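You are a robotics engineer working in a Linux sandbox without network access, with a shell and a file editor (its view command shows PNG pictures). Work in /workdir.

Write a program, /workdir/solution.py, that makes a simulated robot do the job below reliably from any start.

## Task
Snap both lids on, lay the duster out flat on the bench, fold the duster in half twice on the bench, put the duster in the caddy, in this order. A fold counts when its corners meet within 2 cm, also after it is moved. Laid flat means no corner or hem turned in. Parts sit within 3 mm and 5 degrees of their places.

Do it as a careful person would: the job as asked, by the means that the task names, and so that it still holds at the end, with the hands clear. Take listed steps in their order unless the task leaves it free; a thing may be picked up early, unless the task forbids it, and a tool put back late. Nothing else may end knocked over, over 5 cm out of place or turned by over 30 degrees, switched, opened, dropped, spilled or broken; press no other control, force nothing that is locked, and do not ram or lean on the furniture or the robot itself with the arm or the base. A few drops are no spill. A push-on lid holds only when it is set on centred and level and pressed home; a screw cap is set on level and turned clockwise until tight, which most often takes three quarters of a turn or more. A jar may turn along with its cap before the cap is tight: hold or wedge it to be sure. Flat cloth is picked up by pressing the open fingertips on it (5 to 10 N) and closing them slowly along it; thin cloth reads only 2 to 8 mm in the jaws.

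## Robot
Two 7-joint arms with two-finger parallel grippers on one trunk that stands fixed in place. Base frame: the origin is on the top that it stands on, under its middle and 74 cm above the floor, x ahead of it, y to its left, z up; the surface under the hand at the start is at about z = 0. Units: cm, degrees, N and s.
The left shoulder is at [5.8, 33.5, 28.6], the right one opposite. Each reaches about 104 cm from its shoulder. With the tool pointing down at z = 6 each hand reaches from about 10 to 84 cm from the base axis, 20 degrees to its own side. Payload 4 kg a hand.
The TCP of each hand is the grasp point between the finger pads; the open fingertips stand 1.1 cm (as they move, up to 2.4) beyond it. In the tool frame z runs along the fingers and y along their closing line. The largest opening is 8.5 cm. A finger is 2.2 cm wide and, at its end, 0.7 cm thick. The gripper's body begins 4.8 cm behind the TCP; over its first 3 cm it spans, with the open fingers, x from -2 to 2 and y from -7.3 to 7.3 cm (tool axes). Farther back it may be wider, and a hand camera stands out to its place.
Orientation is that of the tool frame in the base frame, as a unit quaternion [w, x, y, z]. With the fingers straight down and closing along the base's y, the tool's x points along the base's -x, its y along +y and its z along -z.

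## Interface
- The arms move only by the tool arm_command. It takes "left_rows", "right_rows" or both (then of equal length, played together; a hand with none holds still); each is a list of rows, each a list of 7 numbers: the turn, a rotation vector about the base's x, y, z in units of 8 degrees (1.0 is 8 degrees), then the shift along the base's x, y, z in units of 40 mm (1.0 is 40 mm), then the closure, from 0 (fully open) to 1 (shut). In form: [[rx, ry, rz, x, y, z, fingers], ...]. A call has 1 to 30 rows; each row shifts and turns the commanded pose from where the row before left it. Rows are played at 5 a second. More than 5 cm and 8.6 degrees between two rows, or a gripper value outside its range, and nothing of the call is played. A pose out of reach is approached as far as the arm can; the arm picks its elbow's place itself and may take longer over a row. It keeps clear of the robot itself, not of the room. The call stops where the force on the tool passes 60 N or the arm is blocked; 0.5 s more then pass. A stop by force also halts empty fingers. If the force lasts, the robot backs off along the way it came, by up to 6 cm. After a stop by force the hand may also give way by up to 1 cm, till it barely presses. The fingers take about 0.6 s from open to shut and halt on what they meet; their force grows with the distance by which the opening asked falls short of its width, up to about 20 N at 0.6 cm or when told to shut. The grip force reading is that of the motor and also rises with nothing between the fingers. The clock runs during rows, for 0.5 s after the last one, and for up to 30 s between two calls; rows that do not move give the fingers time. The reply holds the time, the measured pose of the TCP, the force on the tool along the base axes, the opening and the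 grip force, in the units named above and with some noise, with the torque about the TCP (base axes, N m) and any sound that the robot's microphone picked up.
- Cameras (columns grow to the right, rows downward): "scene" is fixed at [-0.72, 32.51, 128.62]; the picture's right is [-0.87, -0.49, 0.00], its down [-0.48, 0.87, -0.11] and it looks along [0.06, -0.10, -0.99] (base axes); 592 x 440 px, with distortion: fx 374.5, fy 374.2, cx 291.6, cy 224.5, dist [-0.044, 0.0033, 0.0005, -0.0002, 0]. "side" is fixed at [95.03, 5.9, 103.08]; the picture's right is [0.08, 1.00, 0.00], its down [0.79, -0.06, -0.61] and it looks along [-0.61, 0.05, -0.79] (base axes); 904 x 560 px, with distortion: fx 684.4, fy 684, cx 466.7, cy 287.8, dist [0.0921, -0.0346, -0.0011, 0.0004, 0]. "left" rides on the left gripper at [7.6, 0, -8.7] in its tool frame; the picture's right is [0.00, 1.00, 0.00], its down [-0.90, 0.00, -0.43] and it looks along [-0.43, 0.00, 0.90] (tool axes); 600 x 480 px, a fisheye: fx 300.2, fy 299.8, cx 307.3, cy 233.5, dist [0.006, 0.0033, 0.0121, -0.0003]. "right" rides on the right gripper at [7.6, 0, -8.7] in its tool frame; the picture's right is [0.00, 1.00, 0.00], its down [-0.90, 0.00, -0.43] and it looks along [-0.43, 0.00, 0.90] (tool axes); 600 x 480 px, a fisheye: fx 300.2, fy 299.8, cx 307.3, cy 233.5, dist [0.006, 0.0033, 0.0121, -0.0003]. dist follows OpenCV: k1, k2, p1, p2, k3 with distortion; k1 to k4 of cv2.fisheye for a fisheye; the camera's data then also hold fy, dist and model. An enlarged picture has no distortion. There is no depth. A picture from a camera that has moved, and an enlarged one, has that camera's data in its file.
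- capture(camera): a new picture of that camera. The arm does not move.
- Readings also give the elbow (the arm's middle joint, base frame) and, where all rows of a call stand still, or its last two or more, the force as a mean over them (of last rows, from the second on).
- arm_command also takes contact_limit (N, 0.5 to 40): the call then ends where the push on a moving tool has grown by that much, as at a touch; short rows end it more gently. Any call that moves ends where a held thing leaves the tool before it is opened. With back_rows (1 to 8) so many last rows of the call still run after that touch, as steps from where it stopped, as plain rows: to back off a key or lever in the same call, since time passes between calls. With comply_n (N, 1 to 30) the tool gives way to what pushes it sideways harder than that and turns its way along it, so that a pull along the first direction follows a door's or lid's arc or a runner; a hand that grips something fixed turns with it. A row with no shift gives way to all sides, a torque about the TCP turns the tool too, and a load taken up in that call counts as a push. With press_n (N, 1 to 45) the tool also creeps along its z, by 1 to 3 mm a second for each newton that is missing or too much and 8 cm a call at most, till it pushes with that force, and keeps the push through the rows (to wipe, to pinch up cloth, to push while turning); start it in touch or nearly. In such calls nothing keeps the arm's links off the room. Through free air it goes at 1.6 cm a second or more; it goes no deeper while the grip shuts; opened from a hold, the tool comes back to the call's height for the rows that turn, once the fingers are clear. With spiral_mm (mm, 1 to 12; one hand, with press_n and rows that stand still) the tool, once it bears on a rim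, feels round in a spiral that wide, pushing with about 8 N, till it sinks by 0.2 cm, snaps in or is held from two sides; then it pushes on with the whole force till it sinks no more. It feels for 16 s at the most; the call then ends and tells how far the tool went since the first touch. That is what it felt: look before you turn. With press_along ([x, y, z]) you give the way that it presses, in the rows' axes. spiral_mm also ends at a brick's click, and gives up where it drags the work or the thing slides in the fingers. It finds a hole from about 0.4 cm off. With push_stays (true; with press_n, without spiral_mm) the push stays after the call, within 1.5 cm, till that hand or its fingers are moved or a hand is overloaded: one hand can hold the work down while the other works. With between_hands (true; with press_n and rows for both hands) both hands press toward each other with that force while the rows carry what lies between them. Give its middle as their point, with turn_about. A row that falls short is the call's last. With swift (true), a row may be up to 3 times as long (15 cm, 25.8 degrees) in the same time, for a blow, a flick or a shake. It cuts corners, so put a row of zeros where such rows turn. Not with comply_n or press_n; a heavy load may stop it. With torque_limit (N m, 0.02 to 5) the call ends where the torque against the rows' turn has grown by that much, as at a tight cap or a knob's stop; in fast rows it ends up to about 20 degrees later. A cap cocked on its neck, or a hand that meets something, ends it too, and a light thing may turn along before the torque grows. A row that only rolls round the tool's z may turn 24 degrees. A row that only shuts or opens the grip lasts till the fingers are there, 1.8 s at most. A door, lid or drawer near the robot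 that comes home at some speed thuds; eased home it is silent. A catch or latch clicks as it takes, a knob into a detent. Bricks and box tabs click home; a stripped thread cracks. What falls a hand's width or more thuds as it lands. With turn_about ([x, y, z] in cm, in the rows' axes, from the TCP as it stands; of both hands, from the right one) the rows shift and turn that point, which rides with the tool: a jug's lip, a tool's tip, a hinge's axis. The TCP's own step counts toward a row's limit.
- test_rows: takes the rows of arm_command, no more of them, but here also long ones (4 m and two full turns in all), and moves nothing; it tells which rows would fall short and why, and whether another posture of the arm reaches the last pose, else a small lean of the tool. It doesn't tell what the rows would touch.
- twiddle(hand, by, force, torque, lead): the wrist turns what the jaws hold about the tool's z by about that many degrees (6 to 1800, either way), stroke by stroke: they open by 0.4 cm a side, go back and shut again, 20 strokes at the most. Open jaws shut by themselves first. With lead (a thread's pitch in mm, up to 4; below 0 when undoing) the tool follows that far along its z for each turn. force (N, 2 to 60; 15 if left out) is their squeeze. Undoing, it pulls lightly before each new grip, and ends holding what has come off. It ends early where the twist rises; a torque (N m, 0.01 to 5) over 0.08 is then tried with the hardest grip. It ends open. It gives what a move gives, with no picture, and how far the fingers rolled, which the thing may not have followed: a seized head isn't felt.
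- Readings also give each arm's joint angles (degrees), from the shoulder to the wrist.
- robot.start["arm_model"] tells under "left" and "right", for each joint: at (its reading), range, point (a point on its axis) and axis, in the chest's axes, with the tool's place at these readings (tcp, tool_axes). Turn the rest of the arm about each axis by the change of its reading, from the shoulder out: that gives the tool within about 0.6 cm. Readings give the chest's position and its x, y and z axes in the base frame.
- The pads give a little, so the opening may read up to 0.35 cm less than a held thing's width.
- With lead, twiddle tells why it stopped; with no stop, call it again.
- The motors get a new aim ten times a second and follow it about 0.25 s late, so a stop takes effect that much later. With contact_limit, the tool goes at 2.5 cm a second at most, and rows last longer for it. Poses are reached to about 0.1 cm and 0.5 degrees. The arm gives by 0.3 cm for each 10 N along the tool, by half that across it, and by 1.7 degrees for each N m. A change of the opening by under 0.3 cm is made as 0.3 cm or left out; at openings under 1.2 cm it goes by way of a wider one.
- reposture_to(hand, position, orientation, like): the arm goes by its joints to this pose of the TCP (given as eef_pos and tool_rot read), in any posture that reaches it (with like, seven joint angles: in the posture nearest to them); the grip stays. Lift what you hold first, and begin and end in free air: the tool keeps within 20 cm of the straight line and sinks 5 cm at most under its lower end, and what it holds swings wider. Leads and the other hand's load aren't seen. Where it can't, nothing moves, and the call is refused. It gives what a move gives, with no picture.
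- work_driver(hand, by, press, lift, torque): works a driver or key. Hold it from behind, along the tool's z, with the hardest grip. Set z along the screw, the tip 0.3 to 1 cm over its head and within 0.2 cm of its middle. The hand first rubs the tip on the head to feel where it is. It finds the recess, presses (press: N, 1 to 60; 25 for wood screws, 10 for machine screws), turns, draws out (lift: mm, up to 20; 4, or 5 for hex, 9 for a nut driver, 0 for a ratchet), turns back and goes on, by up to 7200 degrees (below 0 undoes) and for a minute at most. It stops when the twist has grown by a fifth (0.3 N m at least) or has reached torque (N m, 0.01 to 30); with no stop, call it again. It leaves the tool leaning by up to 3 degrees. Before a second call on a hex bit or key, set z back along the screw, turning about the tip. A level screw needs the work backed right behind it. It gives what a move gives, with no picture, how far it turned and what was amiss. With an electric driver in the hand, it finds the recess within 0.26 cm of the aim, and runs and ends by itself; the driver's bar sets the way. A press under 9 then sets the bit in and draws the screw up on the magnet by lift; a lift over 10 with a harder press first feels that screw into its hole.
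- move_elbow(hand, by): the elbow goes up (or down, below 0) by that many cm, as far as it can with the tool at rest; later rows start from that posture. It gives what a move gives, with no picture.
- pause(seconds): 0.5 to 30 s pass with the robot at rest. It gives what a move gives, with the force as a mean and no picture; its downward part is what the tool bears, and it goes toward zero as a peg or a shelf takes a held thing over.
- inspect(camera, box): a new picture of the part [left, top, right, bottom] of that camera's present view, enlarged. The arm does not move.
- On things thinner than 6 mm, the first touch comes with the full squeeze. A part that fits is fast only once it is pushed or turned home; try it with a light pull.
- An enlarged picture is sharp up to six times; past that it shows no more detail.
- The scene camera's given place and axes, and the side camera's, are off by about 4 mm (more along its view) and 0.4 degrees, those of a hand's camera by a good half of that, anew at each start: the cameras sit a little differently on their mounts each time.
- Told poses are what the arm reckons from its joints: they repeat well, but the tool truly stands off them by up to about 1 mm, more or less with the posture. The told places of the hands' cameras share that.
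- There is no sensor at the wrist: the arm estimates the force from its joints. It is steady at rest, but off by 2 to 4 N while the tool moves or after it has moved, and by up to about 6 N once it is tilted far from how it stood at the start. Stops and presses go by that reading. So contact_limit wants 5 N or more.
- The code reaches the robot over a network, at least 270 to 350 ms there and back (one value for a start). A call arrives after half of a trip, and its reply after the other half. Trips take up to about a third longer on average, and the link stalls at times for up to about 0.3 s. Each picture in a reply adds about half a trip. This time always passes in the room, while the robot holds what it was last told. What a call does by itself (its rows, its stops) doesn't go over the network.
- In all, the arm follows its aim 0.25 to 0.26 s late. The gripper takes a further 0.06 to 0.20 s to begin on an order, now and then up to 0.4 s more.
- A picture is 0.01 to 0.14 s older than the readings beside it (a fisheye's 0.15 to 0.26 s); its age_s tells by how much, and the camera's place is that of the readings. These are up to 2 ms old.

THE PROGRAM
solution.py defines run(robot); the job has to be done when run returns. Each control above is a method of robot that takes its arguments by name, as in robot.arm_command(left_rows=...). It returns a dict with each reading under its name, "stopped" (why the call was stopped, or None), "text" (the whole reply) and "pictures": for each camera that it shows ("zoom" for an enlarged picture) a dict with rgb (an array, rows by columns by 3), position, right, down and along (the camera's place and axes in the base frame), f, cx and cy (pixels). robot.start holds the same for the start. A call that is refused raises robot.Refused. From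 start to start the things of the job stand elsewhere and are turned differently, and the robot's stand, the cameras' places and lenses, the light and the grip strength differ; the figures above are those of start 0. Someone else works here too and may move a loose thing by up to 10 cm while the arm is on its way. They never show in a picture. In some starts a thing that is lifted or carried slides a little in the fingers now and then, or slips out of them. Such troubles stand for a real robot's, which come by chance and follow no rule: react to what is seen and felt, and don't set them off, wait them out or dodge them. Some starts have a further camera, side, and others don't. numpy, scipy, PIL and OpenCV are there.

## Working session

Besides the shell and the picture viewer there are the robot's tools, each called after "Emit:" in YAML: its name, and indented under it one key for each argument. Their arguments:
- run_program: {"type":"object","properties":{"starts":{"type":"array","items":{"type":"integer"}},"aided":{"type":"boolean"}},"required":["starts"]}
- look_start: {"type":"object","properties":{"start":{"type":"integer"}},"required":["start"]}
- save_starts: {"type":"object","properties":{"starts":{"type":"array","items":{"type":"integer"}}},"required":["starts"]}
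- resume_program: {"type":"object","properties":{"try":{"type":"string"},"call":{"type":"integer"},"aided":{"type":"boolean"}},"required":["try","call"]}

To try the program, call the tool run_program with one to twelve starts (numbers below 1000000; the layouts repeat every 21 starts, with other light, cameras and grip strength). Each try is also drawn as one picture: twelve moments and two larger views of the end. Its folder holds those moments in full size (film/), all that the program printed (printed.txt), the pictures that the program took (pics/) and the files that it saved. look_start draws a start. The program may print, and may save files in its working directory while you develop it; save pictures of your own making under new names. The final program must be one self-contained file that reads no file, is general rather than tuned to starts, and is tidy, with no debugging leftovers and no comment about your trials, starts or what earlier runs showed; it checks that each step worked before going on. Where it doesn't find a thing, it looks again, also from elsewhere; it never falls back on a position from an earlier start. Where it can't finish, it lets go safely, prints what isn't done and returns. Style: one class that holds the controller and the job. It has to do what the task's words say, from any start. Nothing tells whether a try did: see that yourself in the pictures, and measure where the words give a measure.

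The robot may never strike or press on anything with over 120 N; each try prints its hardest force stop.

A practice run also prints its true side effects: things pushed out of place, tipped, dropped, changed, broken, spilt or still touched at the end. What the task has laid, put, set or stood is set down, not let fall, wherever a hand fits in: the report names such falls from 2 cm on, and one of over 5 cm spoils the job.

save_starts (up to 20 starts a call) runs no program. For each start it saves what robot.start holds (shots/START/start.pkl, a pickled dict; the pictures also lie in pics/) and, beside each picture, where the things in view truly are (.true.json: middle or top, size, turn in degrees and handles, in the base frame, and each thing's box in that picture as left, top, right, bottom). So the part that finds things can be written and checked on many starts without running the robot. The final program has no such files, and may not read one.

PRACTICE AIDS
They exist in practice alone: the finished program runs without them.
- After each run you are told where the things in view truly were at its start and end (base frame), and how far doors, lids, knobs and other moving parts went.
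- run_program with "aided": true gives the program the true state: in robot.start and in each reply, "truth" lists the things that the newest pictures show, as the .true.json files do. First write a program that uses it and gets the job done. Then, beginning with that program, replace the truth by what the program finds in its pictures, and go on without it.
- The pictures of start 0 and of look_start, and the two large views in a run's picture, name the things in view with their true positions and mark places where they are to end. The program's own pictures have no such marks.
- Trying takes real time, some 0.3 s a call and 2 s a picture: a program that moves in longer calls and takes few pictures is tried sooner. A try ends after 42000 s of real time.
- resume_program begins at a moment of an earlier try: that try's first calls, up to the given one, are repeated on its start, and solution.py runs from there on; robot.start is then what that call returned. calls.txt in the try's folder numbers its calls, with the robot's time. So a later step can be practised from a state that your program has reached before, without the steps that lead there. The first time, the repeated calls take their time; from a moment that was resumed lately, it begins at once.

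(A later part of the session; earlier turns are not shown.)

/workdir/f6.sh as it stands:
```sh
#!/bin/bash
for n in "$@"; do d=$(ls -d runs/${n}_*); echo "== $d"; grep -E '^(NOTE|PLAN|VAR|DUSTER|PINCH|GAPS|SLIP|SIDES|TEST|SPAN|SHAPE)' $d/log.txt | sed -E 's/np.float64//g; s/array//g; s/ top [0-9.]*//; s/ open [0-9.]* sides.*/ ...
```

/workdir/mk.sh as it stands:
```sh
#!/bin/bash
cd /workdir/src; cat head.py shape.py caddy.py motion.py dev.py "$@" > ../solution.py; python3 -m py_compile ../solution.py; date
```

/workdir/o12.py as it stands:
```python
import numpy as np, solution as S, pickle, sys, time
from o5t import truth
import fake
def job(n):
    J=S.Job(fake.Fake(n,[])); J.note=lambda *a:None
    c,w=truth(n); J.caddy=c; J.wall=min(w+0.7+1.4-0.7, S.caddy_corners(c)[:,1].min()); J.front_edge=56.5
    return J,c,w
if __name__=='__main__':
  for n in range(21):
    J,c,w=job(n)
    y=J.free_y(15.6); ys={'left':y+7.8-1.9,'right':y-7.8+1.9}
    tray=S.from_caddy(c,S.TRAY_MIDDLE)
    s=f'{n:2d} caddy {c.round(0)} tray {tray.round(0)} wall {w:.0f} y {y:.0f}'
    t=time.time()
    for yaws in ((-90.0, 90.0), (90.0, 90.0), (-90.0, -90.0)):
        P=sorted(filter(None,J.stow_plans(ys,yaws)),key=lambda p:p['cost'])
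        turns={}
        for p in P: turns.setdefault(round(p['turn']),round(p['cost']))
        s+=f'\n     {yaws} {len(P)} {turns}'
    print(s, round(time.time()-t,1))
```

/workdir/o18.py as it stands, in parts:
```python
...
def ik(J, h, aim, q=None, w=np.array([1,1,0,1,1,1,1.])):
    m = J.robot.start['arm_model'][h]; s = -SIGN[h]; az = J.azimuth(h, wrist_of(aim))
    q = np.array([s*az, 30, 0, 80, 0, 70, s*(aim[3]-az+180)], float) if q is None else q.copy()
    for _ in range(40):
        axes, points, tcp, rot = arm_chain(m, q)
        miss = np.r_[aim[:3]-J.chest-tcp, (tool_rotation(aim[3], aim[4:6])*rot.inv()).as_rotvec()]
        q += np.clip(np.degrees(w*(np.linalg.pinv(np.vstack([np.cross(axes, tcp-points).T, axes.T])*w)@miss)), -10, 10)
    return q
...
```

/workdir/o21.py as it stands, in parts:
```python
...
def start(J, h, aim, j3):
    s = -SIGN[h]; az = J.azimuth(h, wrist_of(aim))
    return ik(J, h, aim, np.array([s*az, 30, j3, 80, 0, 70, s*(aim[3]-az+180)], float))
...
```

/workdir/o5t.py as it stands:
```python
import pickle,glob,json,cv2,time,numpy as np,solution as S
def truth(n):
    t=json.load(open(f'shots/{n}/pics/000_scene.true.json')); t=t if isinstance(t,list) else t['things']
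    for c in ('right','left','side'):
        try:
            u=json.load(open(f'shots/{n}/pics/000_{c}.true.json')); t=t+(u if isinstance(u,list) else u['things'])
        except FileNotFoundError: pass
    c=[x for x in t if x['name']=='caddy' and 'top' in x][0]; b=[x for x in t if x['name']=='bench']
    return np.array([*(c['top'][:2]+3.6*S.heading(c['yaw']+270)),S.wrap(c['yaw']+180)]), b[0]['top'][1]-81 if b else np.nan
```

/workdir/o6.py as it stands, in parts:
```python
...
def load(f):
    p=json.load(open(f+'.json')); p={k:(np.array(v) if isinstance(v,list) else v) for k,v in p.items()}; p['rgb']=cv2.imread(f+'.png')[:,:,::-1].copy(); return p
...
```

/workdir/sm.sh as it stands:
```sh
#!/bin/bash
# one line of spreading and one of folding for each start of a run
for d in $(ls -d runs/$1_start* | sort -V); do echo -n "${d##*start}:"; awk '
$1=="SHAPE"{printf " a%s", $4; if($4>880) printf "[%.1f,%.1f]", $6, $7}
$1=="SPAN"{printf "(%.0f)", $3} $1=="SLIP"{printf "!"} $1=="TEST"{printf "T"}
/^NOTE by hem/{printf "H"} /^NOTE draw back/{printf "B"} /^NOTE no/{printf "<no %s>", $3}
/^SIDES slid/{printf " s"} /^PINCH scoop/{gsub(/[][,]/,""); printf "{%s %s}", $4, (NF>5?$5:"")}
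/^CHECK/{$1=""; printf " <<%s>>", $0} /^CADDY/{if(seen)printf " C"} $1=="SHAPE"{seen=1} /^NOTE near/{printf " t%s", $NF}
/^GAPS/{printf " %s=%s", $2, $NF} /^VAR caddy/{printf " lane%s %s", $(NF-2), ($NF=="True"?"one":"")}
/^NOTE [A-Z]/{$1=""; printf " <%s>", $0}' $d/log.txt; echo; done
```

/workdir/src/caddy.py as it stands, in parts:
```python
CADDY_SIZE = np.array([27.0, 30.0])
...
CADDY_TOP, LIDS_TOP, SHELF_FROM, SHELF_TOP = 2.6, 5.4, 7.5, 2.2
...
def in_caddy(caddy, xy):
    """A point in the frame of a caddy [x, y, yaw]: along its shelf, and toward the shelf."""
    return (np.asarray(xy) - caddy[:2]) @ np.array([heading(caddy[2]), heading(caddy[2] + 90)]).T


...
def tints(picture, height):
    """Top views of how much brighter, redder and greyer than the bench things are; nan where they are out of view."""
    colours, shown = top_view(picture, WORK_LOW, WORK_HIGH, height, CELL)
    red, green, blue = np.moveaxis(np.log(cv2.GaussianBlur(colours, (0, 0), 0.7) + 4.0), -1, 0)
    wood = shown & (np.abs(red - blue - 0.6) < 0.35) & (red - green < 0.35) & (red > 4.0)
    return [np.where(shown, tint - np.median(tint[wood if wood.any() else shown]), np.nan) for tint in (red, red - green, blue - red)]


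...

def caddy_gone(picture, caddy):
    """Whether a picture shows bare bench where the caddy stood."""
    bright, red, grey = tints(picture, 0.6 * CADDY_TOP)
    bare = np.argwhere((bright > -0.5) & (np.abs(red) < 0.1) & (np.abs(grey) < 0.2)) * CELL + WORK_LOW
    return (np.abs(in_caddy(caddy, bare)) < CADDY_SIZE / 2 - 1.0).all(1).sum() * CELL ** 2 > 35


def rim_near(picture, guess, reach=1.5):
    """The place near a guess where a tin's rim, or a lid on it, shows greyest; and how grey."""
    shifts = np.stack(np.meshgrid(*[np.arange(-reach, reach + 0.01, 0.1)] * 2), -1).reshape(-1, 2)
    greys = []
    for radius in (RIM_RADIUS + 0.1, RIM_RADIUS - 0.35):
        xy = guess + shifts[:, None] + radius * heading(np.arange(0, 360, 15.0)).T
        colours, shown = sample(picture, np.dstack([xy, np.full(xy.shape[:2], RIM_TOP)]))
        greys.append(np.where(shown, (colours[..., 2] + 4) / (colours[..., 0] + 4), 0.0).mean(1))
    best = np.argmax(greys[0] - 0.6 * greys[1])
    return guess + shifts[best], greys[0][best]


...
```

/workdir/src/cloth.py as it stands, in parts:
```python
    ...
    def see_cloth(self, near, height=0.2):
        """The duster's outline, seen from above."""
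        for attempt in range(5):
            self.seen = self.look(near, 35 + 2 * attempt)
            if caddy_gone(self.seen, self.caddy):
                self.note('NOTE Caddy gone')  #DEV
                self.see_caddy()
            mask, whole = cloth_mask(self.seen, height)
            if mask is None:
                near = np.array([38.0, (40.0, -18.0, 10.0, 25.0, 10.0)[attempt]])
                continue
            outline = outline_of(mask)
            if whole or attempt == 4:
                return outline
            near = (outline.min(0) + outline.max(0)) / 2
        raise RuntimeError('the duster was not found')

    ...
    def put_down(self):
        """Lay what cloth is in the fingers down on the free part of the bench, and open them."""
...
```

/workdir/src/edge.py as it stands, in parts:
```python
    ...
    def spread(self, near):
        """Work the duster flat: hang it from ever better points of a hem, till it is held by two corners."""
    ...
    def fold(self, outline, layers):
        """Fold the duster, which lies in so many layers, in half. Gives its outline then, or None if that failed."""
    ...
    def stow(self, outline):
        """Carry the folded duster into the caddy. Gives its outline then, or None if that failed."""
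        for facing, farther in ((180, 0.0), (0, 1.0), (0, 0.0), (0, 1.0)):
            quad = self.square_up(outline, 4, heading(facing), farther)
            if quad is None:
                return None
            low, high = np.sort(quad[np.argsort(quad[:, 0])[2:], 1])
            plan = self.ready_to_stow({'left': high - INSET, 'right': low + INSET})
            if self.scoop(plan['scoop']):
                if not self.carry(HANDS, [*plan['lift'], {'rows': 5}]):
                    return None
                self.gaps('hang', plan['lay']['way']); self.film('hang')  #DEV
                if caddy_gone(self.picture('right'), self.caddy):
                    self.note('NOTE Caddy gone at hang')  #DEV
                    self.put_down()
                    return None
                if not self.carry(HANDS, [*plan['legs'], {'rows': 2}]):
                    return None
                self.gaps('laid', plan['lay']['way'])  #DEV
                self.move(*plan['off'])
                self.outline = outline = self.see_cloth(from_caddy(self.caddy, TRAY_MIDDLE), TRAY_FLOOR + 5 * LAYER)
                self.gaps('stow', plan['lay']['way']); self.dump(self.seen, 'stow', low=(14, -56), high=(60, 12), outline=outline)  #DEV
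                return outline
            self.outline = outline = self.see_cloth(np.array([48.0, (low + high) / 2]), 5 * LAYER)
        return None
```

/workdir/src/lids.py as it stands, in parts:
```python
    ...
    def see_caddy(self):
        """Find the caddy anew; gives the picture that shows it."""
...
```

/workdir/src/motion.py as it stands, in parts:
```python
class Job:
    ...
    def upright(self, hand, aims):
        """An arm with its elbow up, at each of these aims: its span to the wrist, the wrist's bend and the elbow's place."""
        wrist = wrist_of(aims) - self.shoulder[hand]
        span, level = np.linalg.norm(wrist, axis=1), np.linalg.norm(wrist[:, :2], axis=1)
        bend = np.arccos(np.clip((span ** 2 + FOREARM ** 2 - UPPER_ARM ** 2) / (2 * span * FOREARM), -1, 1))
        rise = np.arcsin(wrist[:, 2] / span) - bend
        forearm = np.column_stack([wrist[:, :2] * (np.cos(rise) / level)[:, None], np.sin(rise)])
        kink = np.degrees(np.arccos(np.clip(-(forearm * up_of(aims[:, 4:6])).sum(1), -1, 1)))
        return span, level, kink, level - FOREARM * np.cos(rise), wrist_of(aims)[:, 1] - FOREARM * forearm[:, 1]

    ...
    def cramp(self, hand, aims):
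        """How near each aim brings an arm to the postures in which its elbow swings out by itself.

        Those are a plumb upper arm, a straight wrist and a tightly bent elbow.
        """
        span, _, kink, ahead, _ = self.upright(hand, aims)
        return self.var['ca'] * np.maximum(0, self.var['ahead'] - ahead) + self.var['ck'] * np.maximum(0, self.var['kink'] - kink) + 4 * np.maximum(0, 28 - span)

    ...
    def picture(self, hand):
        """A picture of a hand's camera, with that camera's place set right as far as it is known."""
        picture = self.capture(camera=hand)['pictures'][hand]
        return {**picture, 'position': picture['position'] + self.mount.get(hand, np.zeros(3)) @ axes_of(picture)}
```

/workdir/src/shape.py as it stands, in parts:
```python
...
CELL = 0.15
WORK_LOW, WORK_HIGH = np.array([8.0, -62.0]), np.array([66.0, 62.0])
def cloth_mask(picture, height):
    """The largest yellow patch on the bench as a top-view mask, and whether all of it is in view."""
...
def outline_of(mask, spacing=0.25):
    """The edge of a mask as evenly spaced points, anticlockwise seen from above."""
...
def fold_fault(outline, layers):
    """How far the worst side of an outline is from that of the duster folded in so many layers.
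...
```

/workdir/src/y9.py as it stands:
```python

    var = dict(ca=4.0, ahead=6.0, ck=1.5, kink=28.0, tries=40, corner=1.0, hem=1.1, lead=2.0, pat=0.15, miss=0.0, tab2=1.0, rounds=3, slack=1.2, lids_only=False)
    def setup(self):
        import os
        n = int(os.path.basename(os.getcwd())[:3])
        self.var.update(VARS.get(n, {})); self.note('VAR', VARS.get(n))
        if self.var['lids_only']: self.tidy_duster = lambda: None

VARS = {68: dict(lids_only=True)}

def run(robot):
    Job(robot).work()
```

```bash
cd /workdir; python3 - <<'EOF'
def sub(f, a, b):
    s = open('src/' + f).read()
    assert s.count(a) == 1, (f, a, s.count(a))
    open('src/' + f, 'w').write(s.replace(a, b))
s = open('src/caddy.py').read()
sub('caddy.py', s[s.index('def caddy_gone('):s.index('def rim_near(')], '''def caddy_gone(picture, caddy, doubt=35.0):
    """Whether a picture shows the caddy's red beside where it stood, or more bare bench there than is in doubt (cm2)."""
    bright, red, grey = tints(picture, 0.6 * CADDY_TOP)
    bare, reddish = ((np.abs(in_caddy(caddy, np.argwhere(mask) * CELL + WORK_LOW)) - CADDY_SIZE / 2).max(axis=1) for mask in
                     ((bright > -0.5) & (red < 0.1) & (np.abs(grey) < 0.2), ndimage.binary_opening(red > 0.15, iterations=4)))
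    return (bare < -1.0).sum() * CELL ** 2 > doubt or ((reddish > 1.5) & (reddish < 11.0)).sum() * CELL ** 2 > 20


''')
sub('edge.py', "caddy_gone(self.picture('right'), self.caddy)", "caddy_gone(self.picture('right'), self.caddy, 90.0)")
sub('edge.py', '''        for facing, farther in ((180, 0.0),''', '''        self.see_caddy()
        for facing, farther in ((180, 0.0),''')
s = open('src/motion.py').read()
sub('motion.py', "self.var['ca'] * np.maximum(0, self.var['ahead'] - ahead) + self.var['ck'] * np.maximum(0, self.var['kink'] - kink)", "4 * np.maximum(0, 6 - ahead) + 1.5 * np.maximum(0, 28 - kink)")
sub('motion.py', '''        """An arm with its elbow up, at each of these aims: its span to the wrist, the wrist's bend and the elbow's place."""
''', '''        """An arm with its elbow up, at each of these aims.

        Gives the wrist's distance from the shoulder, in all and on the level, the wrist's bend,
        how far the elbow is out from the shoulder, and the elbow's y.
        """
''')
for f in ('y9.py', 'y10.py'): sub(f, 'ca=4.0, ahead=6.0, ck=1.5, kink=28.0, ', '')
EOF
./mk.sh cloth.py lids.py edge.py top.py y9.py
python3 - <<'EOF'
import glob, numpy as np, ld, solution as S
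for d in sorted(glob.glob('runs/069_start*'))[:12:3]:
    tr = [l for l in open(d + '/log.txt') if l.startswith('CADDY')][-1]
    c = np.array(tr[tr.rindex('[')+1:tr.rindex(']')].split(), float)
    P = [p for p in map(ld.load, sorted(glob.glob(d + '/pics/*_right.png') + glob.glob(d + '/pics/*_left.png'))[-12:]) if p['position'][2] > 28]
    print(d, [int(S.caddy_gone(p, c)) for p in P], [int(S.caddy_gone(p, c + [0, -4, 0])) for p in P])
EOF
ls runs/069_start38/*.pkl | tr '\n' ' ' | sed 's/runs.069_start38.//g'; grep -n "leant" runs/069_start2[16]/log.txt | cut -c1-330 | head
```

```text
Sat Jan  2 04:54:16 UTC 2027
runs/069_start21 [0, 0, 0, 0] [1, 1, 1, 1]
runs/069_start26 [0, 0, 0, 0] [1, 1, 1, 1]
runs/069_start32 [0, 0, 0, 0, 0, 0, 0] [1, 1, 1, 1, 1, 1, 1]
runs/069_start36 [0, 0, 0, 0, 0, 0, 0, 0] [1, 1, 1, 1, 1, 1, 1, 1]
l01_found.pkl l02_over.pkl l03_beside.pkl l04_found.pkl l05_over.pkl l06_beside.pkl l07_found.pkl l33_found.pkl v08_plan.pkl v09_plan.pkl v10_plan.pkl v11_plan.pkl v12_plan.pkl v13_hem.pkl v14_corner.pkl v15_corner.pkl v16_back.pkl v17_flat.pkl v18_slid.pkl v19_corner.pkl v20_corner.pkl v21_corner.pkl v22_corner.pkl v23_fold1.pkl v24_slid.pkl v25_corner.pkl v26_corner.pkl v27_corner.pkl v28_corner.pkl v29_fold2.pkl v30_slid.pkl v31_plan.pkl v32_stow.pkl runs/069_start21/log.txt:731:  . t=1507.0 (3550s) L [35.0, -13.2, 24.7] y-243 l15 F[1, -1, 1] w0.47 g5.6 R [37.5, -25.2, 24.4] y-243 l22 F[0, 4, -2] w0.44 g15.1 the right upper arm leant on something, up to 50 N | hardest press of base, trunk or arm so far: 42 N | stops so far: 2, the hardest at 74 N | stopped in row 24 (right h
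runs/069_start21/log.txt:733:  . t=1510.9 (3569s) L [37.1, 19.1, 4.0] y-253 l21 F[1, 0, 5] w0.47 g6.5 R [39.2, 7.0, 4.2] y-253 l20 F[-1, 3, 2] w0.44 g14.9 the right upper arm leant on something, up to 9 N | hardest press of base, trunk or arm so far: 42 N | stops so far: 2, the hardest at 74 N
runs/069_start26/log.txt:250:  . t=510.8 (986s) L [25.6, 29.1, 2.9] y-90 l9 F[3, -1, 6] w0.19 g25.0 R [24.8, 2.2, 2.9] y-270 l20 F[1, 0, -2] w0.16 g23.5 the right forearm leant on something, up to 4 N
```

```bash
cd /workdir; cat > /tmp/t.py <<'EOF'
import sys, os; sys.path.insert(0, '/workdir'); os.chdir('/workdir')
import pickle, numpy as np, solution as S, fake, time
from o12 import job
from o18 import ik
L = lambda k: pickle.load(open(f'/workdir/runs/069_start38/{k}.pkl', 'rb'))
class F(fake.Fake):
    def arm_command(s, **k):
        r = super().arm_command(**k)
        for h in S.HANDS:
            w, x, y, z = r[h + '_tool_rot']; r[h + '_elbow'] = [0, 0, 0]
        return r
    def move_elbow(s, **k): return s.r
def mk(keys):
    J, c, w = job(38); J.robot = F(38, [f'/workdir/runs/069_start38/{k}.pkl' for k in keys]); J.robot.start['truth'] = []
    J.note = lambda *a: print(*a) if not str(a[0]).startswith(('  .', 'DUSTER', 'GAPS')) else None
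    J.dump = lambda *a, **k: None; J.true_caddy = lambda: c
    mv = J.move
    def move(*a, **k):
        ok = mv(*a, **k)
        for h in S.HANDS: J.reading[h + '_joint angles'] = ik(J, h, J.aim[h]).tolist()
        return ok
    J.move = move
    return J
out = lambda k, h: S.outline_of(S.cloth_mask(L(k)['pic'], h)[0])
J = mk(['v13_hem', 'v14_corner', 'v15_corner', 'v16_back', 'v17_flat']); J.var['tries'] = 4
t = time.time(); o = J.spread(np.array([38., 10])); print('spread', time.time() - t)
J = mk(['v18_slid', 'v19_corner', 'v20_corner', 'v21_corner', 'v22_corner', 'v23_fold1']); o = J.fold(o, 1); print(S.fold_fault(o, 2))
J = mk(['v32_stow', 'v30_slid', 'v32_stow', 'v32_stow']); t = time.time(); o = J.stow(out('v29_fold2', 0.6)); print(o is not None, time.time() - t)
J.aim['left'][6] = J.aim['right'][6] = 0; J.reading['left_gripper_width'] = J.reading['right_gripper_width'] = 0.5; J.put_down(); print(J.aim)
J = mk(['v09_plan', 'v10_plan', 'v11_plan']); J.var['tries'] = 2
try: J.spread(np.array([38., 10]))
except RuntimeError as e: print(e)
EOF
python3 /tmp/t.py 2>&1 | cut -c1-200 | tail -40
```

```text
SHAPE 0 area 848 faults 0.76 4.94 misses 0 t 5.8
PLAN cost 23 line 89 turn 1 swing 1 span 27.7 way 0
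PINCH {'left': (11, 0.5, 20), 'right': (0, 0.5, 20)}
SPAN 27.7 38.0 [0. 0. 0.] [0. 0. 0.]
NOTE Caddy gone
CADDY None true [ 33. -20.   4.]
SHAPE 1 area 998 faults 0.56 0.51 misses 0 t 45.5
spread 0.980219841003418
SIDES slid [[25.7, 30.6], [26.3, -0.9], [58.0, -1.1], [57.3, 30.5]]
NOTE far [[56.4, 29.7], [57.2, -1.5]]
PINCH scoop 0 [0.5, 0.5] [0, -6]
NOTE near [25. 30.] tab 1.0
NOTE near [25.8 -1.6] tab 1.0
NOTE pat [0, 0] [[21.0, 0.0], [6.0, 0.0]]
SIDES [31.8 15.8 32.1 15.8]
0.8930654633998465
CADDY [ 0.1 -0.   0. ] true [ 33. -20.   4.]
SIDES slid [[43.2, -0.5], [58.6, -0.5], [58.8, 15.1], [43.5, 15.6]]
STOW (-90.0, 90.0) 17
PLAN cost 15 turn 4 way 4 least 15.3
PINCH scoop 0 [0.5, 0.5] [-6, -8]
True 3.127242088317871
{'left': array([ 41.0377248 ,  48.7983048 ,  -0.5       , -85.95551729,
         0.        ,   0.        ,   8.53      ]), 'right': array([  34.9622752 ,  -19.81677758,    8.5       , -180.        ,
          0.        ,    0.        ,    8.53      ])}
SHAPE 0 area 306 faults 6.21 19.34 misses 0 t 5.8
PLAN cost 9 line 149 turn 45 swing 45 span 0.0 way 90
PINCH {'left': (0, 0.5, 20)}
SHAPE 1 area 336 faults 5.89 15.67 misses 0 t 35.2
PLAN cost 15 line 89 turn 1 swing 1 span 16.0 way 0
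PINCH {'left': (1, 0.5, 20), 'right': (1, 0.5, 20)}
SPAN 16.0 38.0 [0. 0. 0.] [0. 0. 0.]
the duster is not spread out flat
```

Emit:
run_program:
  starts: [42,43,44,46,47,48,50,52,56,57,58,60]
  aided: true

```text
start 42: the program ran to its end; ended at 994 s after 359 calls; force stops 0; side effects: none; picture: runs/072_start42/film.png
truly, at the start (base frame, cm): pot lid middle [20.3, -20.7, 3.0], turned 28.0 degrees; pot lid middle [39.1, -10.8, 3.0], turned 28.0 degrees; duster middle [29.8, 3.9, 2.4], its own corners [[34.2, 11.5, 0.1], [39.7, 2.2, 0.1], [26.8, 6.6, 5.6], [25.2, 14.1, 0.1]], 20% lying open; bench top [16.5, 35.0, 0.0], turned -90.0 degrees; caddy top [36.5, -28.7, 0.6], turned -152.0 degrees; yellow plug middle [35.8, 75.5, 2.1], turned 90.0 degrees; yellow lead middle [45.3, 79.3, 1.7]; caddy middle [34.8, -25.5, 2.3], turned 28.0 degrees; yellow plug middle [35.8, 83.0, 2.1], turned 90.0 degrees
truly, at the end (base frame, cm): pot lid middle [26.5, -17.4, 4.7], turned 24.0 degrees; pot lid middle [32.9, -14.1, 4.7], turned 31.0 degrees; duster middle [36.3, -29.7, 1.1], its own corners [[45.5, -34.9, 1.2], [45.5, -34.8, 1.3], [45.5, -34.9, 1.5], [45.4, -34.8, 1.0]], 26% lying open; bench top [16.5, 35.0, 0.0], turned -90.0 degrees; caddy top [36.5, -28.7, 0.6], turned -152.0 degrees; caddy middle [34.8, -25.5, 2.3], turned 28.0 degrees; yellow plug middle [35.8, 75.5, 2.1], turned 90.0 degrees; yellow lead middle [45.3, 79.3, 1.7]
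The job is done.

start 43: the program ran to its end; ended at 477 s after 171 calls; force stops 0; side effects: none; picture: runs/072_start43/film.png
truly, at the start (base frame, cm): pot lid middle [28.3, -36.0, 3.0], turned 89.0 degrees; pot lid middle [28.7, -14.8, 3.0], turned 89.0 degrees; duster middle [27.6, 0.0, 2.3], its own corners [[32.9, 3.4, 0.1], [37.6, -3.1, 1.7], [24.3, 1.0, 6.0], [23.2, 9.8, 0.4]], 19% lying open; bench top [16.5, 25.0, 0.0], turned -90.0 degrees; caddy top [43.1, -25.7, 0.6], turned -91.0 degrees; yellow plug middle [35.8, 65.5, 2.1], turned 90.0 degrees; yellow lead middle [45.3, 69.3, 1.7]; caddy middle [39.5, -25.6, 2.3], turned 89.0 degrees; yellow plug middle [35.8, 73.0, 2.1], turned 90.0 degrees; red plug middle [35.8, 77.5, 2.1], turned 90.0 degrees
truly, at the end (base frame, cm): pot lid middle [28.5, -29.0, 4.7], turned 87.0 degrees; pot lid middle [28.6, -21.8, 4.7], turned 136.0 degrees; duster middle [42.2, -26.0, 1.0], its own corners [[49.7, -33.3, 1.2], [49.7, -33.5, 1.4], [49.8, -33.6, 0.7], [49.8, -33.4, 1.1]], 26% lying open; bench top [16.5, 25.0, 0.0], turned -90.0 degrees; caddy top [43.1, -25.7, 0.6], turned -91.0 degrees; caddy middle [39.5, -25.6, 2.3], turned 89.0 degrees; yellow plug middle [35.8, 65.5, 2.1], turned 90.0 degrees; yellow lead middle [45.3, 69.3, 1.7]; yellow plug middle [35.8, 73.0, 2.1], turned 90.0 degrees; red plug middle [35.8, 77.5, 2.1], turned 90.0 degrees; red lead middle [45.3, 81.2, 1.7]
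The job is done.

start 44: the program ran to its end; ended at 581 s after 210 calls; force stops 0; side effects: none; picture: runs/072_start44/film.png
truly, at the start (base frame, cm): pot lid middle [38.7, -5.7, 3.0], turned -86.0 degrees; pot lid middle [40.3, -26.9, 3.0], turned -86.0 degrees; duster middle [32.7, 6.8, 2.1], its own corners [[39.1, 8.1, 0.1], [41.6, 0.7, 0.1], [32.8, 8.2, 6.3], [33.0, 16.3, 0.1]], 23% lying open; bench top [16.5, 35.0, 0.0], turned -90.0 degrees; caddy top [24.9, -17.4, 0.6], turned 94.0 degrees; yellow plug middle [35.8, 75.5, 2.1], turned 90.0 degrees; yellow lead middle [45.3, 79.3, 1.7]; yellow plug middle [35.8, 83.0, 2.1], turned 90.0 degrees; red plug middle [35.8, 87.5, 2.1], turned 90.0 degrees; red lead middle [45.3, 91.2, 1.7]; caddy middle [28.5, -17.1, 2.3], turned -86.0 degrees; red plug middle [35.8, 95.0, 2.1], turned 90.0 degrees; listening rig middle [35.6, 94.5, 7.7], turned 90.0 degrees
truly, at the end (base frame, cm): pot lid middle [39.2, -12.7, 4.7], turned -84.0 degrees; pot lid middle [39.8, -19.8, 4.7], turned -87.0 degrees; duster middle [24.0, -17.7, 1.0], its own corners [[31.9, -24.7, 1.3], [31.8, -23.9, 1.4], [32.0, -24.9, 1.1], [32.0, -24.7, 1.2]], 26% lying open; bench top [16.5, 35.0, 0.0], turned -90.0 degrees; caddy top [25.0, -17.4, 0.6], turned 94.0 degrees; caddy middle [28.5, -17.1, 2.3], turned -86.0 degrees; yellow plug middle [35.8, 75.5, 2.1], turned 90.0 degrees; yellow lead middle [45.3, 79.3, 1.7]; yellow plug middle [35.8, 83.0, 2.1], turned 90.0 degrees
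The job is done.

start 46: the program ran to its end; ended at 609 s after 216 calls; force stops 0; side effects: none; picture: runs/072_start46/film.png
truly, at the start (base frame, cm): pot lid middle [38.3, -11.5, 3.0], turned -72.0 degrees; pot lid middle [44.8, -31.7, 3.0], turned -72.0 degrees; duster middle [32.8, 6.6, 1.9], its own corners [[38.2, 8.0, 0.7], [41.5, 0.3, 0.4], [32.2, 10.9, 4.3], [24.5, 13.1, 0.4]], 21% lying open; bench top [16.5, 35.0, 0.0], turned -90.0 degrees; caddy top [27.7, -26.1, 0.6], turned 108.0 degrees; yellow plug middle [35.8, 75.5, 2.1], turned 90.0 degrees; yellow lead middle [45.3, 79.3, 1.7]; yellow plug middle [35.8, 83.0, 2.1], turned 90.0 degrees; red plug middle [35.8, 87.5, 2.1], turned 90.0 degrees; red lead middle [45.3, 91.2, 1.7]
truly, at the end (base frame, cm): pot lid middle [40.5, -18.2, 4.7], turned -72.0 degrees; pot lid middle [42.7, -25.0, 4.7], turned -72.0 degrees; duster middle [28.3, -24.8, 1.1], its own corners [[35.8, -31.5, 0.7], [35.8, -32.2, 1.0], [35.7, -33.1, 1.2], [35.5, -31.7, 1.5]], 26% lying open; bench top [16.5, 35.0, 0.0], turned -90.0 degrees; caddy top [27.7, -26.1, 0.6], turned 108.0 degrees; caddy middle [31.1, -25.0, 2.3], turned -72.0 degrees; yellow plug middle [35.8, 75.5, 2.1], turned 90.0 degrees; yellow lead middle [45.3, 79.3, 1.7]; yellow plug middle [35.8, 83.0, 2.1], turned 90.0 degrees
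The job is done.

start 47: the program ran to its end; ended at 1876 s after 639 calls; force stops 0; side effects: none; picture: runs/072_start47/film.png
truly, at the start (base frame, cm): pot lid middle [40.8, -6.9, 3.0], turned -92.0 degrees; pot lid middle [40.0, -28.1, 3.0], turned -92.0 degrees; duster middle [26.1, 10.9, 2.1], its own corners [[32.4, 15.0, 0.1], [37.2, 9.7, 1.8], [18.9, 11.1, 2.9], [18.5, 18.5, 0.1]], 20% lying open; bench top [16.5, 35.0, 0.0], turned -90.0 degrees; caddy top [25.8, -17.0, 0.6], turned 88.0 degrees; yellow plug middle [35.8, 75.5, 2.1], turned 90.0 degrees; yellow lead middle [45.3, 79.3, 1.7]; yellow plug middle [35.8, 83.0, 2.1], turned 90.0 degrees; caddy middle [29.4, -17.1, 2.3], turned -92.0 degrees; red plug middle [35.8, 87.5, 2.1], turned 90.0 degrees; red lead middle [45.3, 91.2, 1.7]; red plug middle [35.8, 95.0, 2.1], turned 90.0 degrees; listening rig middle [35.6, 94.5, 7.7], turned 90.0 degrees
truly, at the end (base frame, cm): pot lid middle [40.5, -13.9, 4.7], turned -90.0 degrees; pot lid middle [40.3, -21.1, 4.7], turned -90.0 degrees; duster middle [38.5, 16.7, 0.1], its own corners [[53.7, 33.1, 0.1], [53.1, 2.8, 0.9], [23.1, 0.5, 0.2], [22.4, 31.1, 1.0]], 100% lying open; bench top [16.5, 35.0, 0.0], turned -90.0 degrees; caddy top [25.8, -17.0, 0.6], turned 88.0 degrees; caddy middle [29.4, -17.1, 2.3], turned -92.0 degrees; yellow plug middle [35.8, 75.5, 2.1], turned 90.0 degrees; yellow lead middle [45.3, 79.3, 1.7]; yellow plug middle [35.8, 83.0, 2.1], turned 90.0 degrees
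Stopped: the duster is not spread out flat. Not done: lay the duster out flat; fold it in half; fold it in half again; put it in the caddy.

start 48: the program ran to its end; ended at 570 s after 194 calls; force stops 0; side effects: none; picture: runs/072_start48/film.png
truly, at the start (base frame, cm): pot lid middle [27.7, -5.0, 3.0], turned -28.0 degrees; pot lid middle [46.5, -14.9, 3.0], turned -28.0 degrees; duster middle [26.1, 6.4, 2.0], its own corners [[36.5, 10.8, 0.1], [36.4, 1.9, 0.5], [23.7, 10.6, 4.4], [22.5, 14.1, 0.1]], 21% lying open; bench top [16.5, 35.0, 0.0], turned -90.0 degrees; caddy top [30.3, -22.9, 0.6], turned 152.0 degrees; caddy middle [32.0, -19.7, 2.3], turned -28.0 degrees; yellow plug middle [35.8, 75.5, 2.1], turned 90.0 degrees; yellow lead middle [45.3, 79.3, 1.7]; yellow plug middle [35.8, 83.0, 2.1], turned 90.0 degrees
truly, at the end (base frame, cm): pot lid middle [33.9, -8.3, 4.7], turned -28.0 degrees; pot lid middle [40.3, -11.6, 4.7], turned -29.0 degrees; duster middle [29.4, -23.1, 1.0], its own corners [[32.9, -32.9, 0.9], [32.9, -33.0, 0.7], [32.7, -32.8, 1.5], [33.3, -32.6, 1.0]], 26% lying open; bench top [16.5, 35.0, 0.0], turned -90.0 degrees; caddy top [30.4, -22.9, 0.6], turned 152.0 degrees; caddy middle [32.0, -19.7, 2.3], turned -28.0 degrees; yellow plug middle [35.8, 75.5, 2.1], turned 90.0 degrees; yellow lead middle [45.3, 79.3, 1.7]; yellow plug middle [35.8, 83.0, 2.1], turned 90.0 degrees
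The job is done.

start 50: the program ran to its end; ended at 915 s after 329 calls; force stops 0; side effects: none; picture: runs/072_start50/film.png
truly, at the start (base frame, cm): pot lid middle [17.8, -27.5, 3.0], turned 48.0 degrees; pot lid middle [32.0, -11.7, 3.0], turned 48.0 degrees; duster middle [30.4, 10.8, 1.8], its own corners [[37.7, 19.2, 0.1], [40.7, 8.9, 0.2], [25.1, 11.3, 0.1], [24.3, 20.0, 0.1]], 26% lying open; bench top [16.5, 35.0, 0.0], turned -90.0 degrees; caddy top [35.8, -29.3, 0.6], turned -132.0 degrees; caddy middle [33.1, -26.9, 2.3], turned 48.0 degrees; yellow plug middle [35.8, 75.5, 2.1], turned 90.0 degrees
truly, at the end (base frame, cm): pot lid middle [22.5, -22.3, 4.7], turned 47.0 degrees; pot lid middle [27.3, -16.9, 4.7], turned 86.0 degrees; duster middle [35.4, -29.2, 1.1], its own corners [[37.1, -39.8, 0.9], [37.2, -39.3, 1.6], [37.5, -39.2, 1.5], [37.5, -39.0, 2.3]], 27% lying open; bench top [16.5, 35.0, 0.0], turned -90.0 degrees; caddy top [35.8, -29.3, 0.6], turned -132.0 degrees; caddy middle [33.2, -26.9, 2.3], turned 48.0 degrees; yellow plug middle [35.8, 75.5, 2.1], turned 90.0 degrees; yellow lead middle [45.3, 79.3, 1.7]; yellow plug middle [35.8, 83.0, 2.1], turned 90.0 degrees
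The job is done.

start 52: the program ran to its end; ended at 1330 s after 497 calls; force stops 0; side effects: none; picture: runs/072_start52/film.png
truly, at the start (base frame, cm): pot lid middle [18.0, -21.8, 3.0], turned 55.0 degrees; pot lid middle [30.1, -4.4, 3.0], turned 55.0 degrees; duster middle [26.5, 4.6, 2.0], its own corners [[33.1, 10.0, 0.1], [34.8, -0.4, 0.1], [28.0, 7.9, 4.7], [23.2, 13.1, 0.1]], 19% lying open; bench top [16.5, 35.0, 0.0], turned -90.0 degrees; caddy top [36.0, -21.5, 0.6], turned -125.0 degrees; yellow plug middle [35.8, 75.5, 2.1], turned 90.0 degrees; yellow lead middle [45.3, 79.3, 1.7]; caddy middle [33.1, -19.4, 2.3], turned 55.0 degrees; yellow plug middle [35.8, 83.0, 2.1], turned 90.0 degrees; red plug middle [35.8, 87.5, 2.1], turned 90.0 degrees; red lead middle [45.3, 91.2, 1.7]
truly, at the end (base frame, cm): pot lid middle [22.8, -15.9, 4.7], turned 58.0 degrees; pot lid middle [27.0, -10.0, 4.7], turned 53.0 degrees; duster middle [35.7, -21.2, 1.0], its own corners [[37.6, -31.3, 1.4], [37.7, -31.6, 1.3], [37.4, -31.5, 0.9], [37.6, -31.4, 0.7]], 26% lying open; bench top [16.5, 35.0, 0.0], turned -90.0 degrees; caddy top [36.8, -21.5, 0.6], turned -126.0 degrees; caddy middle [33.8, -19.4, 2.3], turned 54.0 degrees; yellow plug middle [35.8, 75.5, 2.1], turned 90.0 degrees; yellow lead middle [45.3, 79.3, 1.7]
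The job is done.

start 56: the program ran to its end; ended at 494 s after 172 calls; force stops 0; side effects: none; picture: runs/072_start56/film.png
truly, at the start (base frame, cm): pot lid middle [47.8, -39.7, 3.0], turned -152.0 degrees; pot lid middle [29.0, -49.6, 3.0], turned -152.0 degrees; duster middle [23.5, -3.5, 2.4], its own corners [[29.7, -3.1, 0.1], [31.5, -10.8, 0.9], [20.5, 0.4, 5.5], [27.0, 5.7, 0.1]], 19% lying open; bench top [16.5, 25.0, 0.0], turned -90.0 degrees; caddy top [31.6, -31.7, 0.6], turned 28.0 degrees; caddy middle [33.3, -34.9, 2.3], turned -152.0 degrees
truly, at the end (base frame, cm): pot lid middle [41.6, -43.0, 4.7], turned -149.0 degrees; pot lid middle [35.3, -46.3, 4.7], turned -171.0 degrees; duster middle [31.4, -33.0, 1.1], its own corners [[41.1, -36.3, 0.7], [41.3, -36.3, 0.9], [41.3, -36.1, 1.0], [41.2, -35.9, 1.2]], 26% lying open; bench top [16.5, 25.0, 0.0], turned -90.0 degrees; caddy top [31.6, -31.7, 0.6], turned 28.0 degrees; caddy middle [33.3, -34.9, 2.3], turned -152.0 degrees; yellow plug middle [35.8, 65.5, 2.1], turned 90.0 degrees; yellow lead middle [45.3, 69.3, 1.7]; yellow plug middle [35.8, 73.0, 2.1], turned 90.0 degrees; red plug middle [35.8, 77.5, 2.1], turned 90.0 degrees; red lead middle [45.3, 81.2, 1.7]
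The job is done.

start 57: the program ran to its end; ended at 541 s after 193 calls; force stops 0; side effects: none; picture: runs/072_start57/film.png
truly, at the start (base frame, cm): pot lid middle [18.9, -43.4, 3.0], turned 78.0 degrees; pot lid middle [23.2, -22.6, 3.0], turned 78.0 degrees; duster middle [23.3, -2.2, 1.8], its own corners [[29.4, 1.8, 0.1], [35.1, -3.5, 1.4], [16.6, -3.6, 0.1], [20.7, 4.6, 0.7]], 26% lying open; bench top [16.5, 25.0, 0.0], turned -90.0 degrees; caddy top [35.3, -35.9, 0.6], turned -102.0 degrees; yellow plug middle [35.8, 65.5, 2.1], turned 90.0 degrees; yellow lead middle [45.3, 69.3, 1.7]
truly, at the end (base frame, cm): pot lid middle [20.3, -36.5, 4.7], turned 74.0 degrees; pot lid middle [21.7, -29.5, 4.7], turned 91.0 degrees; duster middle [34.1, -36.3, 1.0], its own corners [[41.1, -44.0, 1.2], [41.3, -43.9, 1.1], [41.3, -43.9, 0.9], [41.3, -44.0, 0.7]], 26% lying open; bench top [16.5, 25.0, 0.0], turned -90.0 degrees; caddy top [35.3, -35.9, 0.6], turned -102.0 degrees; caddy middle [31.8, -35.2, 2.3], turned 78.0 degrees; yellow plug middle [35.8, 65.5, 2.1], turned 90.0 degrees; yellow lead middle [45.3, 69.3, 1.7]; yellow plug middle [35.8, 73.0, 2.1], turned 90.0 degrees; red plug middle [35.8, 77.5, 2.1], turned 90.0 degrees; red lead middle [45.3, 81.2, 1.7]
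The job is done.

start 58: the program ran to its end; ended at 990 s after 357 calls; force stops 0; side effects: none; picture: runs/072_start58/film.png
truly, at the start (base frame, cm): pot lid middle [28.1, -27.6, 3.0], turned 122.0 degrees; pot lid middle [16.7, -9.7, 3.0], turned 122.0 degrees; duster middle [32.0, 10.1, 2.1], its own corners [[38.5, 11.9, 0.1], [41.6, 5.8, 0.4], [22.8, 13.4, 0.1], [28.1, 20.5, 0.1]], 21% lying open; bench top [16.5, 35.0, 0.0], turned -90.0 degrees; caddy top [34.7, -10.8, 0.7], turned -58.0 degrees; caddy middle [31.7, -12.7, 2.4], turned 122.0 degrees; yellow plug middle [35.8, 75.5, 2.1], turned 90.0 degrees; yellow lead middle [45.3, 79.3, 1.7]; yellow plug middle [35.8, 83.0, 2.1], turned 90.0 degrees
truly, at the end (base frame, cm): pot lid middle [24.4, -21.7, 4.7], turned 151.0 degrees; pot lid middle [20.5, -15.6, 4.7], turned 168.0 degrees; duster middle [34.6, -12.5, 1.3], its own corners [[37.1, -21.9, 0.7], [37.2, -22.0, 1.3], [37.0, -22.1, 1.6], [36.2, -21.7, 0.7]], 25% lying open; bench top [16.5, 35.0, 0.0], turned -90.0 degrees; caddy top [34.7, -10.8, 0.6], turned -58.0 degrees; caddy middle [31.7, -12.7, 2.3], turned 122.0 degrees; yellow plug middle [35.8, 75.5, 2.1], turned 90.0 degrees; yellow lead middle [45.3, 79.3, 1.7]; yellow plug middle [35.8, 83.0, 2.1], turned 90.0 degrees
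The job is done.

start 60: the program ran to its end; ended at 1235 s after 410 calls; force stops 0; side effects: none; picture: runs/072_start60/film.png
truly, at the start (base frame, cm): pot lid middle [17.8, -24.4, 3.0], turned 1.0 degrees; pot lid middle [39.0, -24.0, 3.0], turned 1.0 degrees; duster middle [33.7, 0.2, 2.0], its own corners [[38.1, 6.0, 0.1], [44.3, -0.3, 0.2], [26.0, 0.9, 0.2], [25.3, 6.3, 0.1]], 21% lying open; bench top [16.5, 30.0, 0.0], turned -90.0 degrees; caddy top [28.7, -38.8, 0.6], turned -179.0 degrees; caddy middle [28.6, -35.2, 2.3], turned 1.0 degrees; yellow plug middle [35.8, 70.5, 2.1], turned 90.0 degrees; yellow lead middle [45.3, 74.3, 1.7]
truly, at the end (base frame, cm): pot lid middle [24.9, -24.8, 4.7], turned 1.0 degrees; pot lid middle [32.1, -24.7, 4.7], turned -6.0 degrees; duster middle [30.6, -39.2, 1.2], its own corners [[39.2, -42.5, 1.1], [39.4, -43.4, 1.8], [39.2, -44.0, 1.9], [38.6, -44.4, 2.2]], 24% lying open; bench top [16.5, 30.0, 0.0], turned -90.0 degrees; caddy top [28.7, -39.3, 0.6], turned -179.0 degrees; caddy middle [28.7, -35.7, 2.3], turned 1.0 degrees; yellow plug middle [35.8, 70.5, 2.1], turned 90.0 degrees; yellow lead middle [45.3, 74.3, 1.7]; yellow plug middle [35.8, 78.0, 2.1], turned 90.0 degrees; red plug middle [35.8, 82.5, 2.1], turned 90.0 degrees
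The job is done.
```

```bash
cd /workdir; ./sm.sh 072 | sed 's/np.float64//g; s/array//g; s/np.True_/T/g; s/np.False_/F/g'; grep -c "leant" runs/072_*/log.txt | grep -v ":0"; grep -h "Wall guard" runs/072_*/log.txt | sort | uniq -c
```

```text
42: a176 a386(16) a659(26) a770(25) a866(32) a887[0.8,3.0](33)! a305TTTT a313(17) a421(24) a865(34)! a286 a266 a314 a356(14) a592(27) a789(29) a866H{0.2 0.25} a993[0.5,0.6] s{0.2 0.2} t1.0 t1.0 fold1=0.4 << 1 0.82>> s{0.28 0.28} t2.0 t2.0 fold2=0.7 << 2 0.34>> C sTT{0.47 0.45} hang=0.9 laid=1.0 stow=0.5 << stow ((0.5), T, ([16.1, 15.4, 15.7, 15.5]))>> C
43: a187 a456(29) a816H{0.19 0.19} a992[0.7,0.9] s{0.19 0.16} t1.0 t1.0 fold1=0.8 << 1 0.68>> s{0.29 0.29} t2.3 t2.5 fold2=0.9 << 2 0.31>> C s s{0.38 0.38} hang=0.5 laid=0.5 stow=0.7 << stow ((0.4), T, ([16. , 15.5, 15.6, 15.5]))>> C
44: a216 a267(27) a286(16) a581T(26) a685(27) a879H{0.2 0.2} a986[0.5,0.4] s{0.2 0.2} t1.4 t1.0 fold1=1.2 << 1 0.39>> s{0.27 0.27} t2.7 t2.5 fold2=1.4 << 2 0.19>> C s{0.44 0.48} hang=1.2 laid=1.2 stow=1.1 << stow ((0.39), T, ([16. , 15.7, 15.6, 15.3]))>> C
46: a204 a335 a359(15) a291(29) a653 a636H{0.2 0.24} a992[0.8,0.5] s{0.84 0.2} s{0.24 0.2} t3.4 t3.1 fold1=1.6 << 1 1.04>> s{0.28 0.28} t2.1 t2.3 fold2=1.6 << 2 0.76>> C sT{0.71 0.41} hang=1.7 laid=1.6 stow=1.7 << stow ((0.81), T, ([15.6, 16.4, 15.5, 15.9]))>> C
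47: a176 a215 a433 a427(16) a381(28) a466 a325(21) a517(18) a644(28) a766(25) a829 a810(25) a746(23) a887[1.9,2.7]B<no slide> a886[1.9,2.9](28) a820H{0.0 0.2} a828B<no slide> a833 a361(15) a433(24) a693(22) a725(26) a720(28) a843H{0.2 0.2} a992[1.4,1.0]H{0.17 0.2} a995[1.2,0.8]H{0.2 0.25} a997[1.3,0.9]H{0.2 0.17} a993[1.2,0.9](29) a854(30) a754(29) a862H{0.2 0.2} a993[1.1,0.8]H{0.2 0.17} a998[1.2,0.8]H{0.2 0.2} a991[1.2,0.8]H{0.2 0.2} a999[1.2,0.8](29) a860(30) a765(29) a876H{0.2 0.2} a993[1.3,0.9]H{0.2 0.25} a996[1.2,0.8]H{0.2 0.2}
48: a204 a335 a317(34) a356(26) a703H{0.2 0.2} a986[0.7,0.6] s{0.2 0.2} t1.0 t1.5 fold1=0.5 << 1 0.62>> s{0.28 0.28} t2.4 t2.4 fold2=0.9 << 2 0.36>> C s{0.44 0.44} hang=0.9 laid=0.9 < Wall guard True> stow=0.8 << stow ((0.38), T, ([15.4, 15.8, 15.6, 16. ]))>> C
50: a239 a344 a486(20) a434 a417B a496(37) a557 a322(18) a699 a691(27) a810(29) a759(31) a795(26) a835H{0.22 0.22} a994[1.7,1.4]H{0.22 0.22} a1001[0.9,0.7] s{0.22 0.22} t2.3 t1.7 fold1=1.6 << 1 0.85>> s{0.29 0.29} t2.4 t2.3 fold2=2.1 << 2 0.48>> C sTT{0.47 0.47} hang=0.9 laid=0.9 stow=1.7 << stow ((0.34), T, ([15.6, 15.8, 15.5, 15.9]))>> C
52: a173 a435 a430 a433 a436 a430 a428 a442(16) a612(18) a547(26) a777(26) a825(26) a809 a763(25) a779(26) a794(26) a799(29) a794H{0.28 0.2} a888[0.6,3.2]H{0.28 0.0} a889[1.1,3.3]B a894[0.6,2.9] a862(27)! a306 a339(23) a705T(24) a663(26) a815H{0.2 0.2} a992[1.8,1.2]H{0.17 0.2} a1002[0.7,0.6] s{0.2 0.2} t1.0 t1.5 fold1=0.9 << 1 0.83>> s{0.28 0.28} t2.0 t2.0 fold2=1.0 << 2 0.45>> C s{0.39 0.45} hang=0.7 laid=0.8 stow=0.7 << stow ((0.41), T, ([15.3, 15.9, 15.7, 16. ]))>> C
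56: a181 a483(31) a825H{0.19 0.16} a992[0.7,0.8] s{0.19 0.19} t1.1 t1.7 fold1=0.9 << 1 0.57>> s{0.29 0.32} t2.2 t2.1 fold2=0.7 << 2 0.36>> C sTTTTTTTTTTTTT{0.48 0.45} hang=0.6 laid=0.6 stow=0.6 << stow ((0.66), T, ([15.9, 14.4, 15.7, 15.6]))>> C
57: a245 a271(15) a552(23) a803(29) a875H{0.17 0.21} a991[0.7,0.5] s{0.21 0.21} t1.0 t1.3 fold1=0.3 << 1 0.69>> s{0.24 0.28} t2.0 t2.0 fold2=0.6 << 2 0.51>> C s{0.38 0.45} hang=0.5 laid=0.5 stow=0.5 << stow ((0.57), T, ([15.3, 15.7, 15.4, 16.2]))>> C
58: a195 a333 a373(21) a396B a392(38) a416(18) a647 a312(22) a342(38) a455(29) a429(25) a866(26) a866(26) a763(26) a672(27) a915[1.2,3.1](29) a846H{0.16 0.21} a993[0.7,0.6] s{0.16 0.16} t1.0 t1.0 fold1=1.1 << 1 0.74>> s{0.23 0.29} t2.4 t2.0 fold2=1.1 << 2 0.32>> C s{0.44 0.39} hang=1.0 laid=1.0 stow=1.3 << stow ((1.2), T, ([13.4, 15.5, 16.2, 16.5]))>> C
60: a177 a508(16) a714(25) a794(26) a771(26) a782H{0.27 0.19} a892[0.7,3.0]H{0.27 0.15} a895[0.4,2.8](26) a831(26) a796(26) a767H{0.27 0.19} a888[0.5,3.3]H{0.23 0.19} a893[0.5,2.9](26) a758H{0.23 0.19} a886[0.6,3.0]H{0.23 0.15} a893[0.3,3.1](27) a831(29) a871H{0.19 0.19} a997[0.6,0.4] s{0.19 0.15} t1.4 t1.1 fold1=0.9 << 1 0.71>> s{0.23 0.23} t2.0 t2.1 fold2=1.6 << 2 0.58>> C s{0.46 0.49} hang=1.8 laid=1.8 stow=2.3 << stow ((0.72), T, ([16.1, 14.3, 15.4, 15.2]))>> C
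runs/072_start44/log.txt:2
runs/072_start47/log.txt:1
      1 NOTE Wall guard True
```

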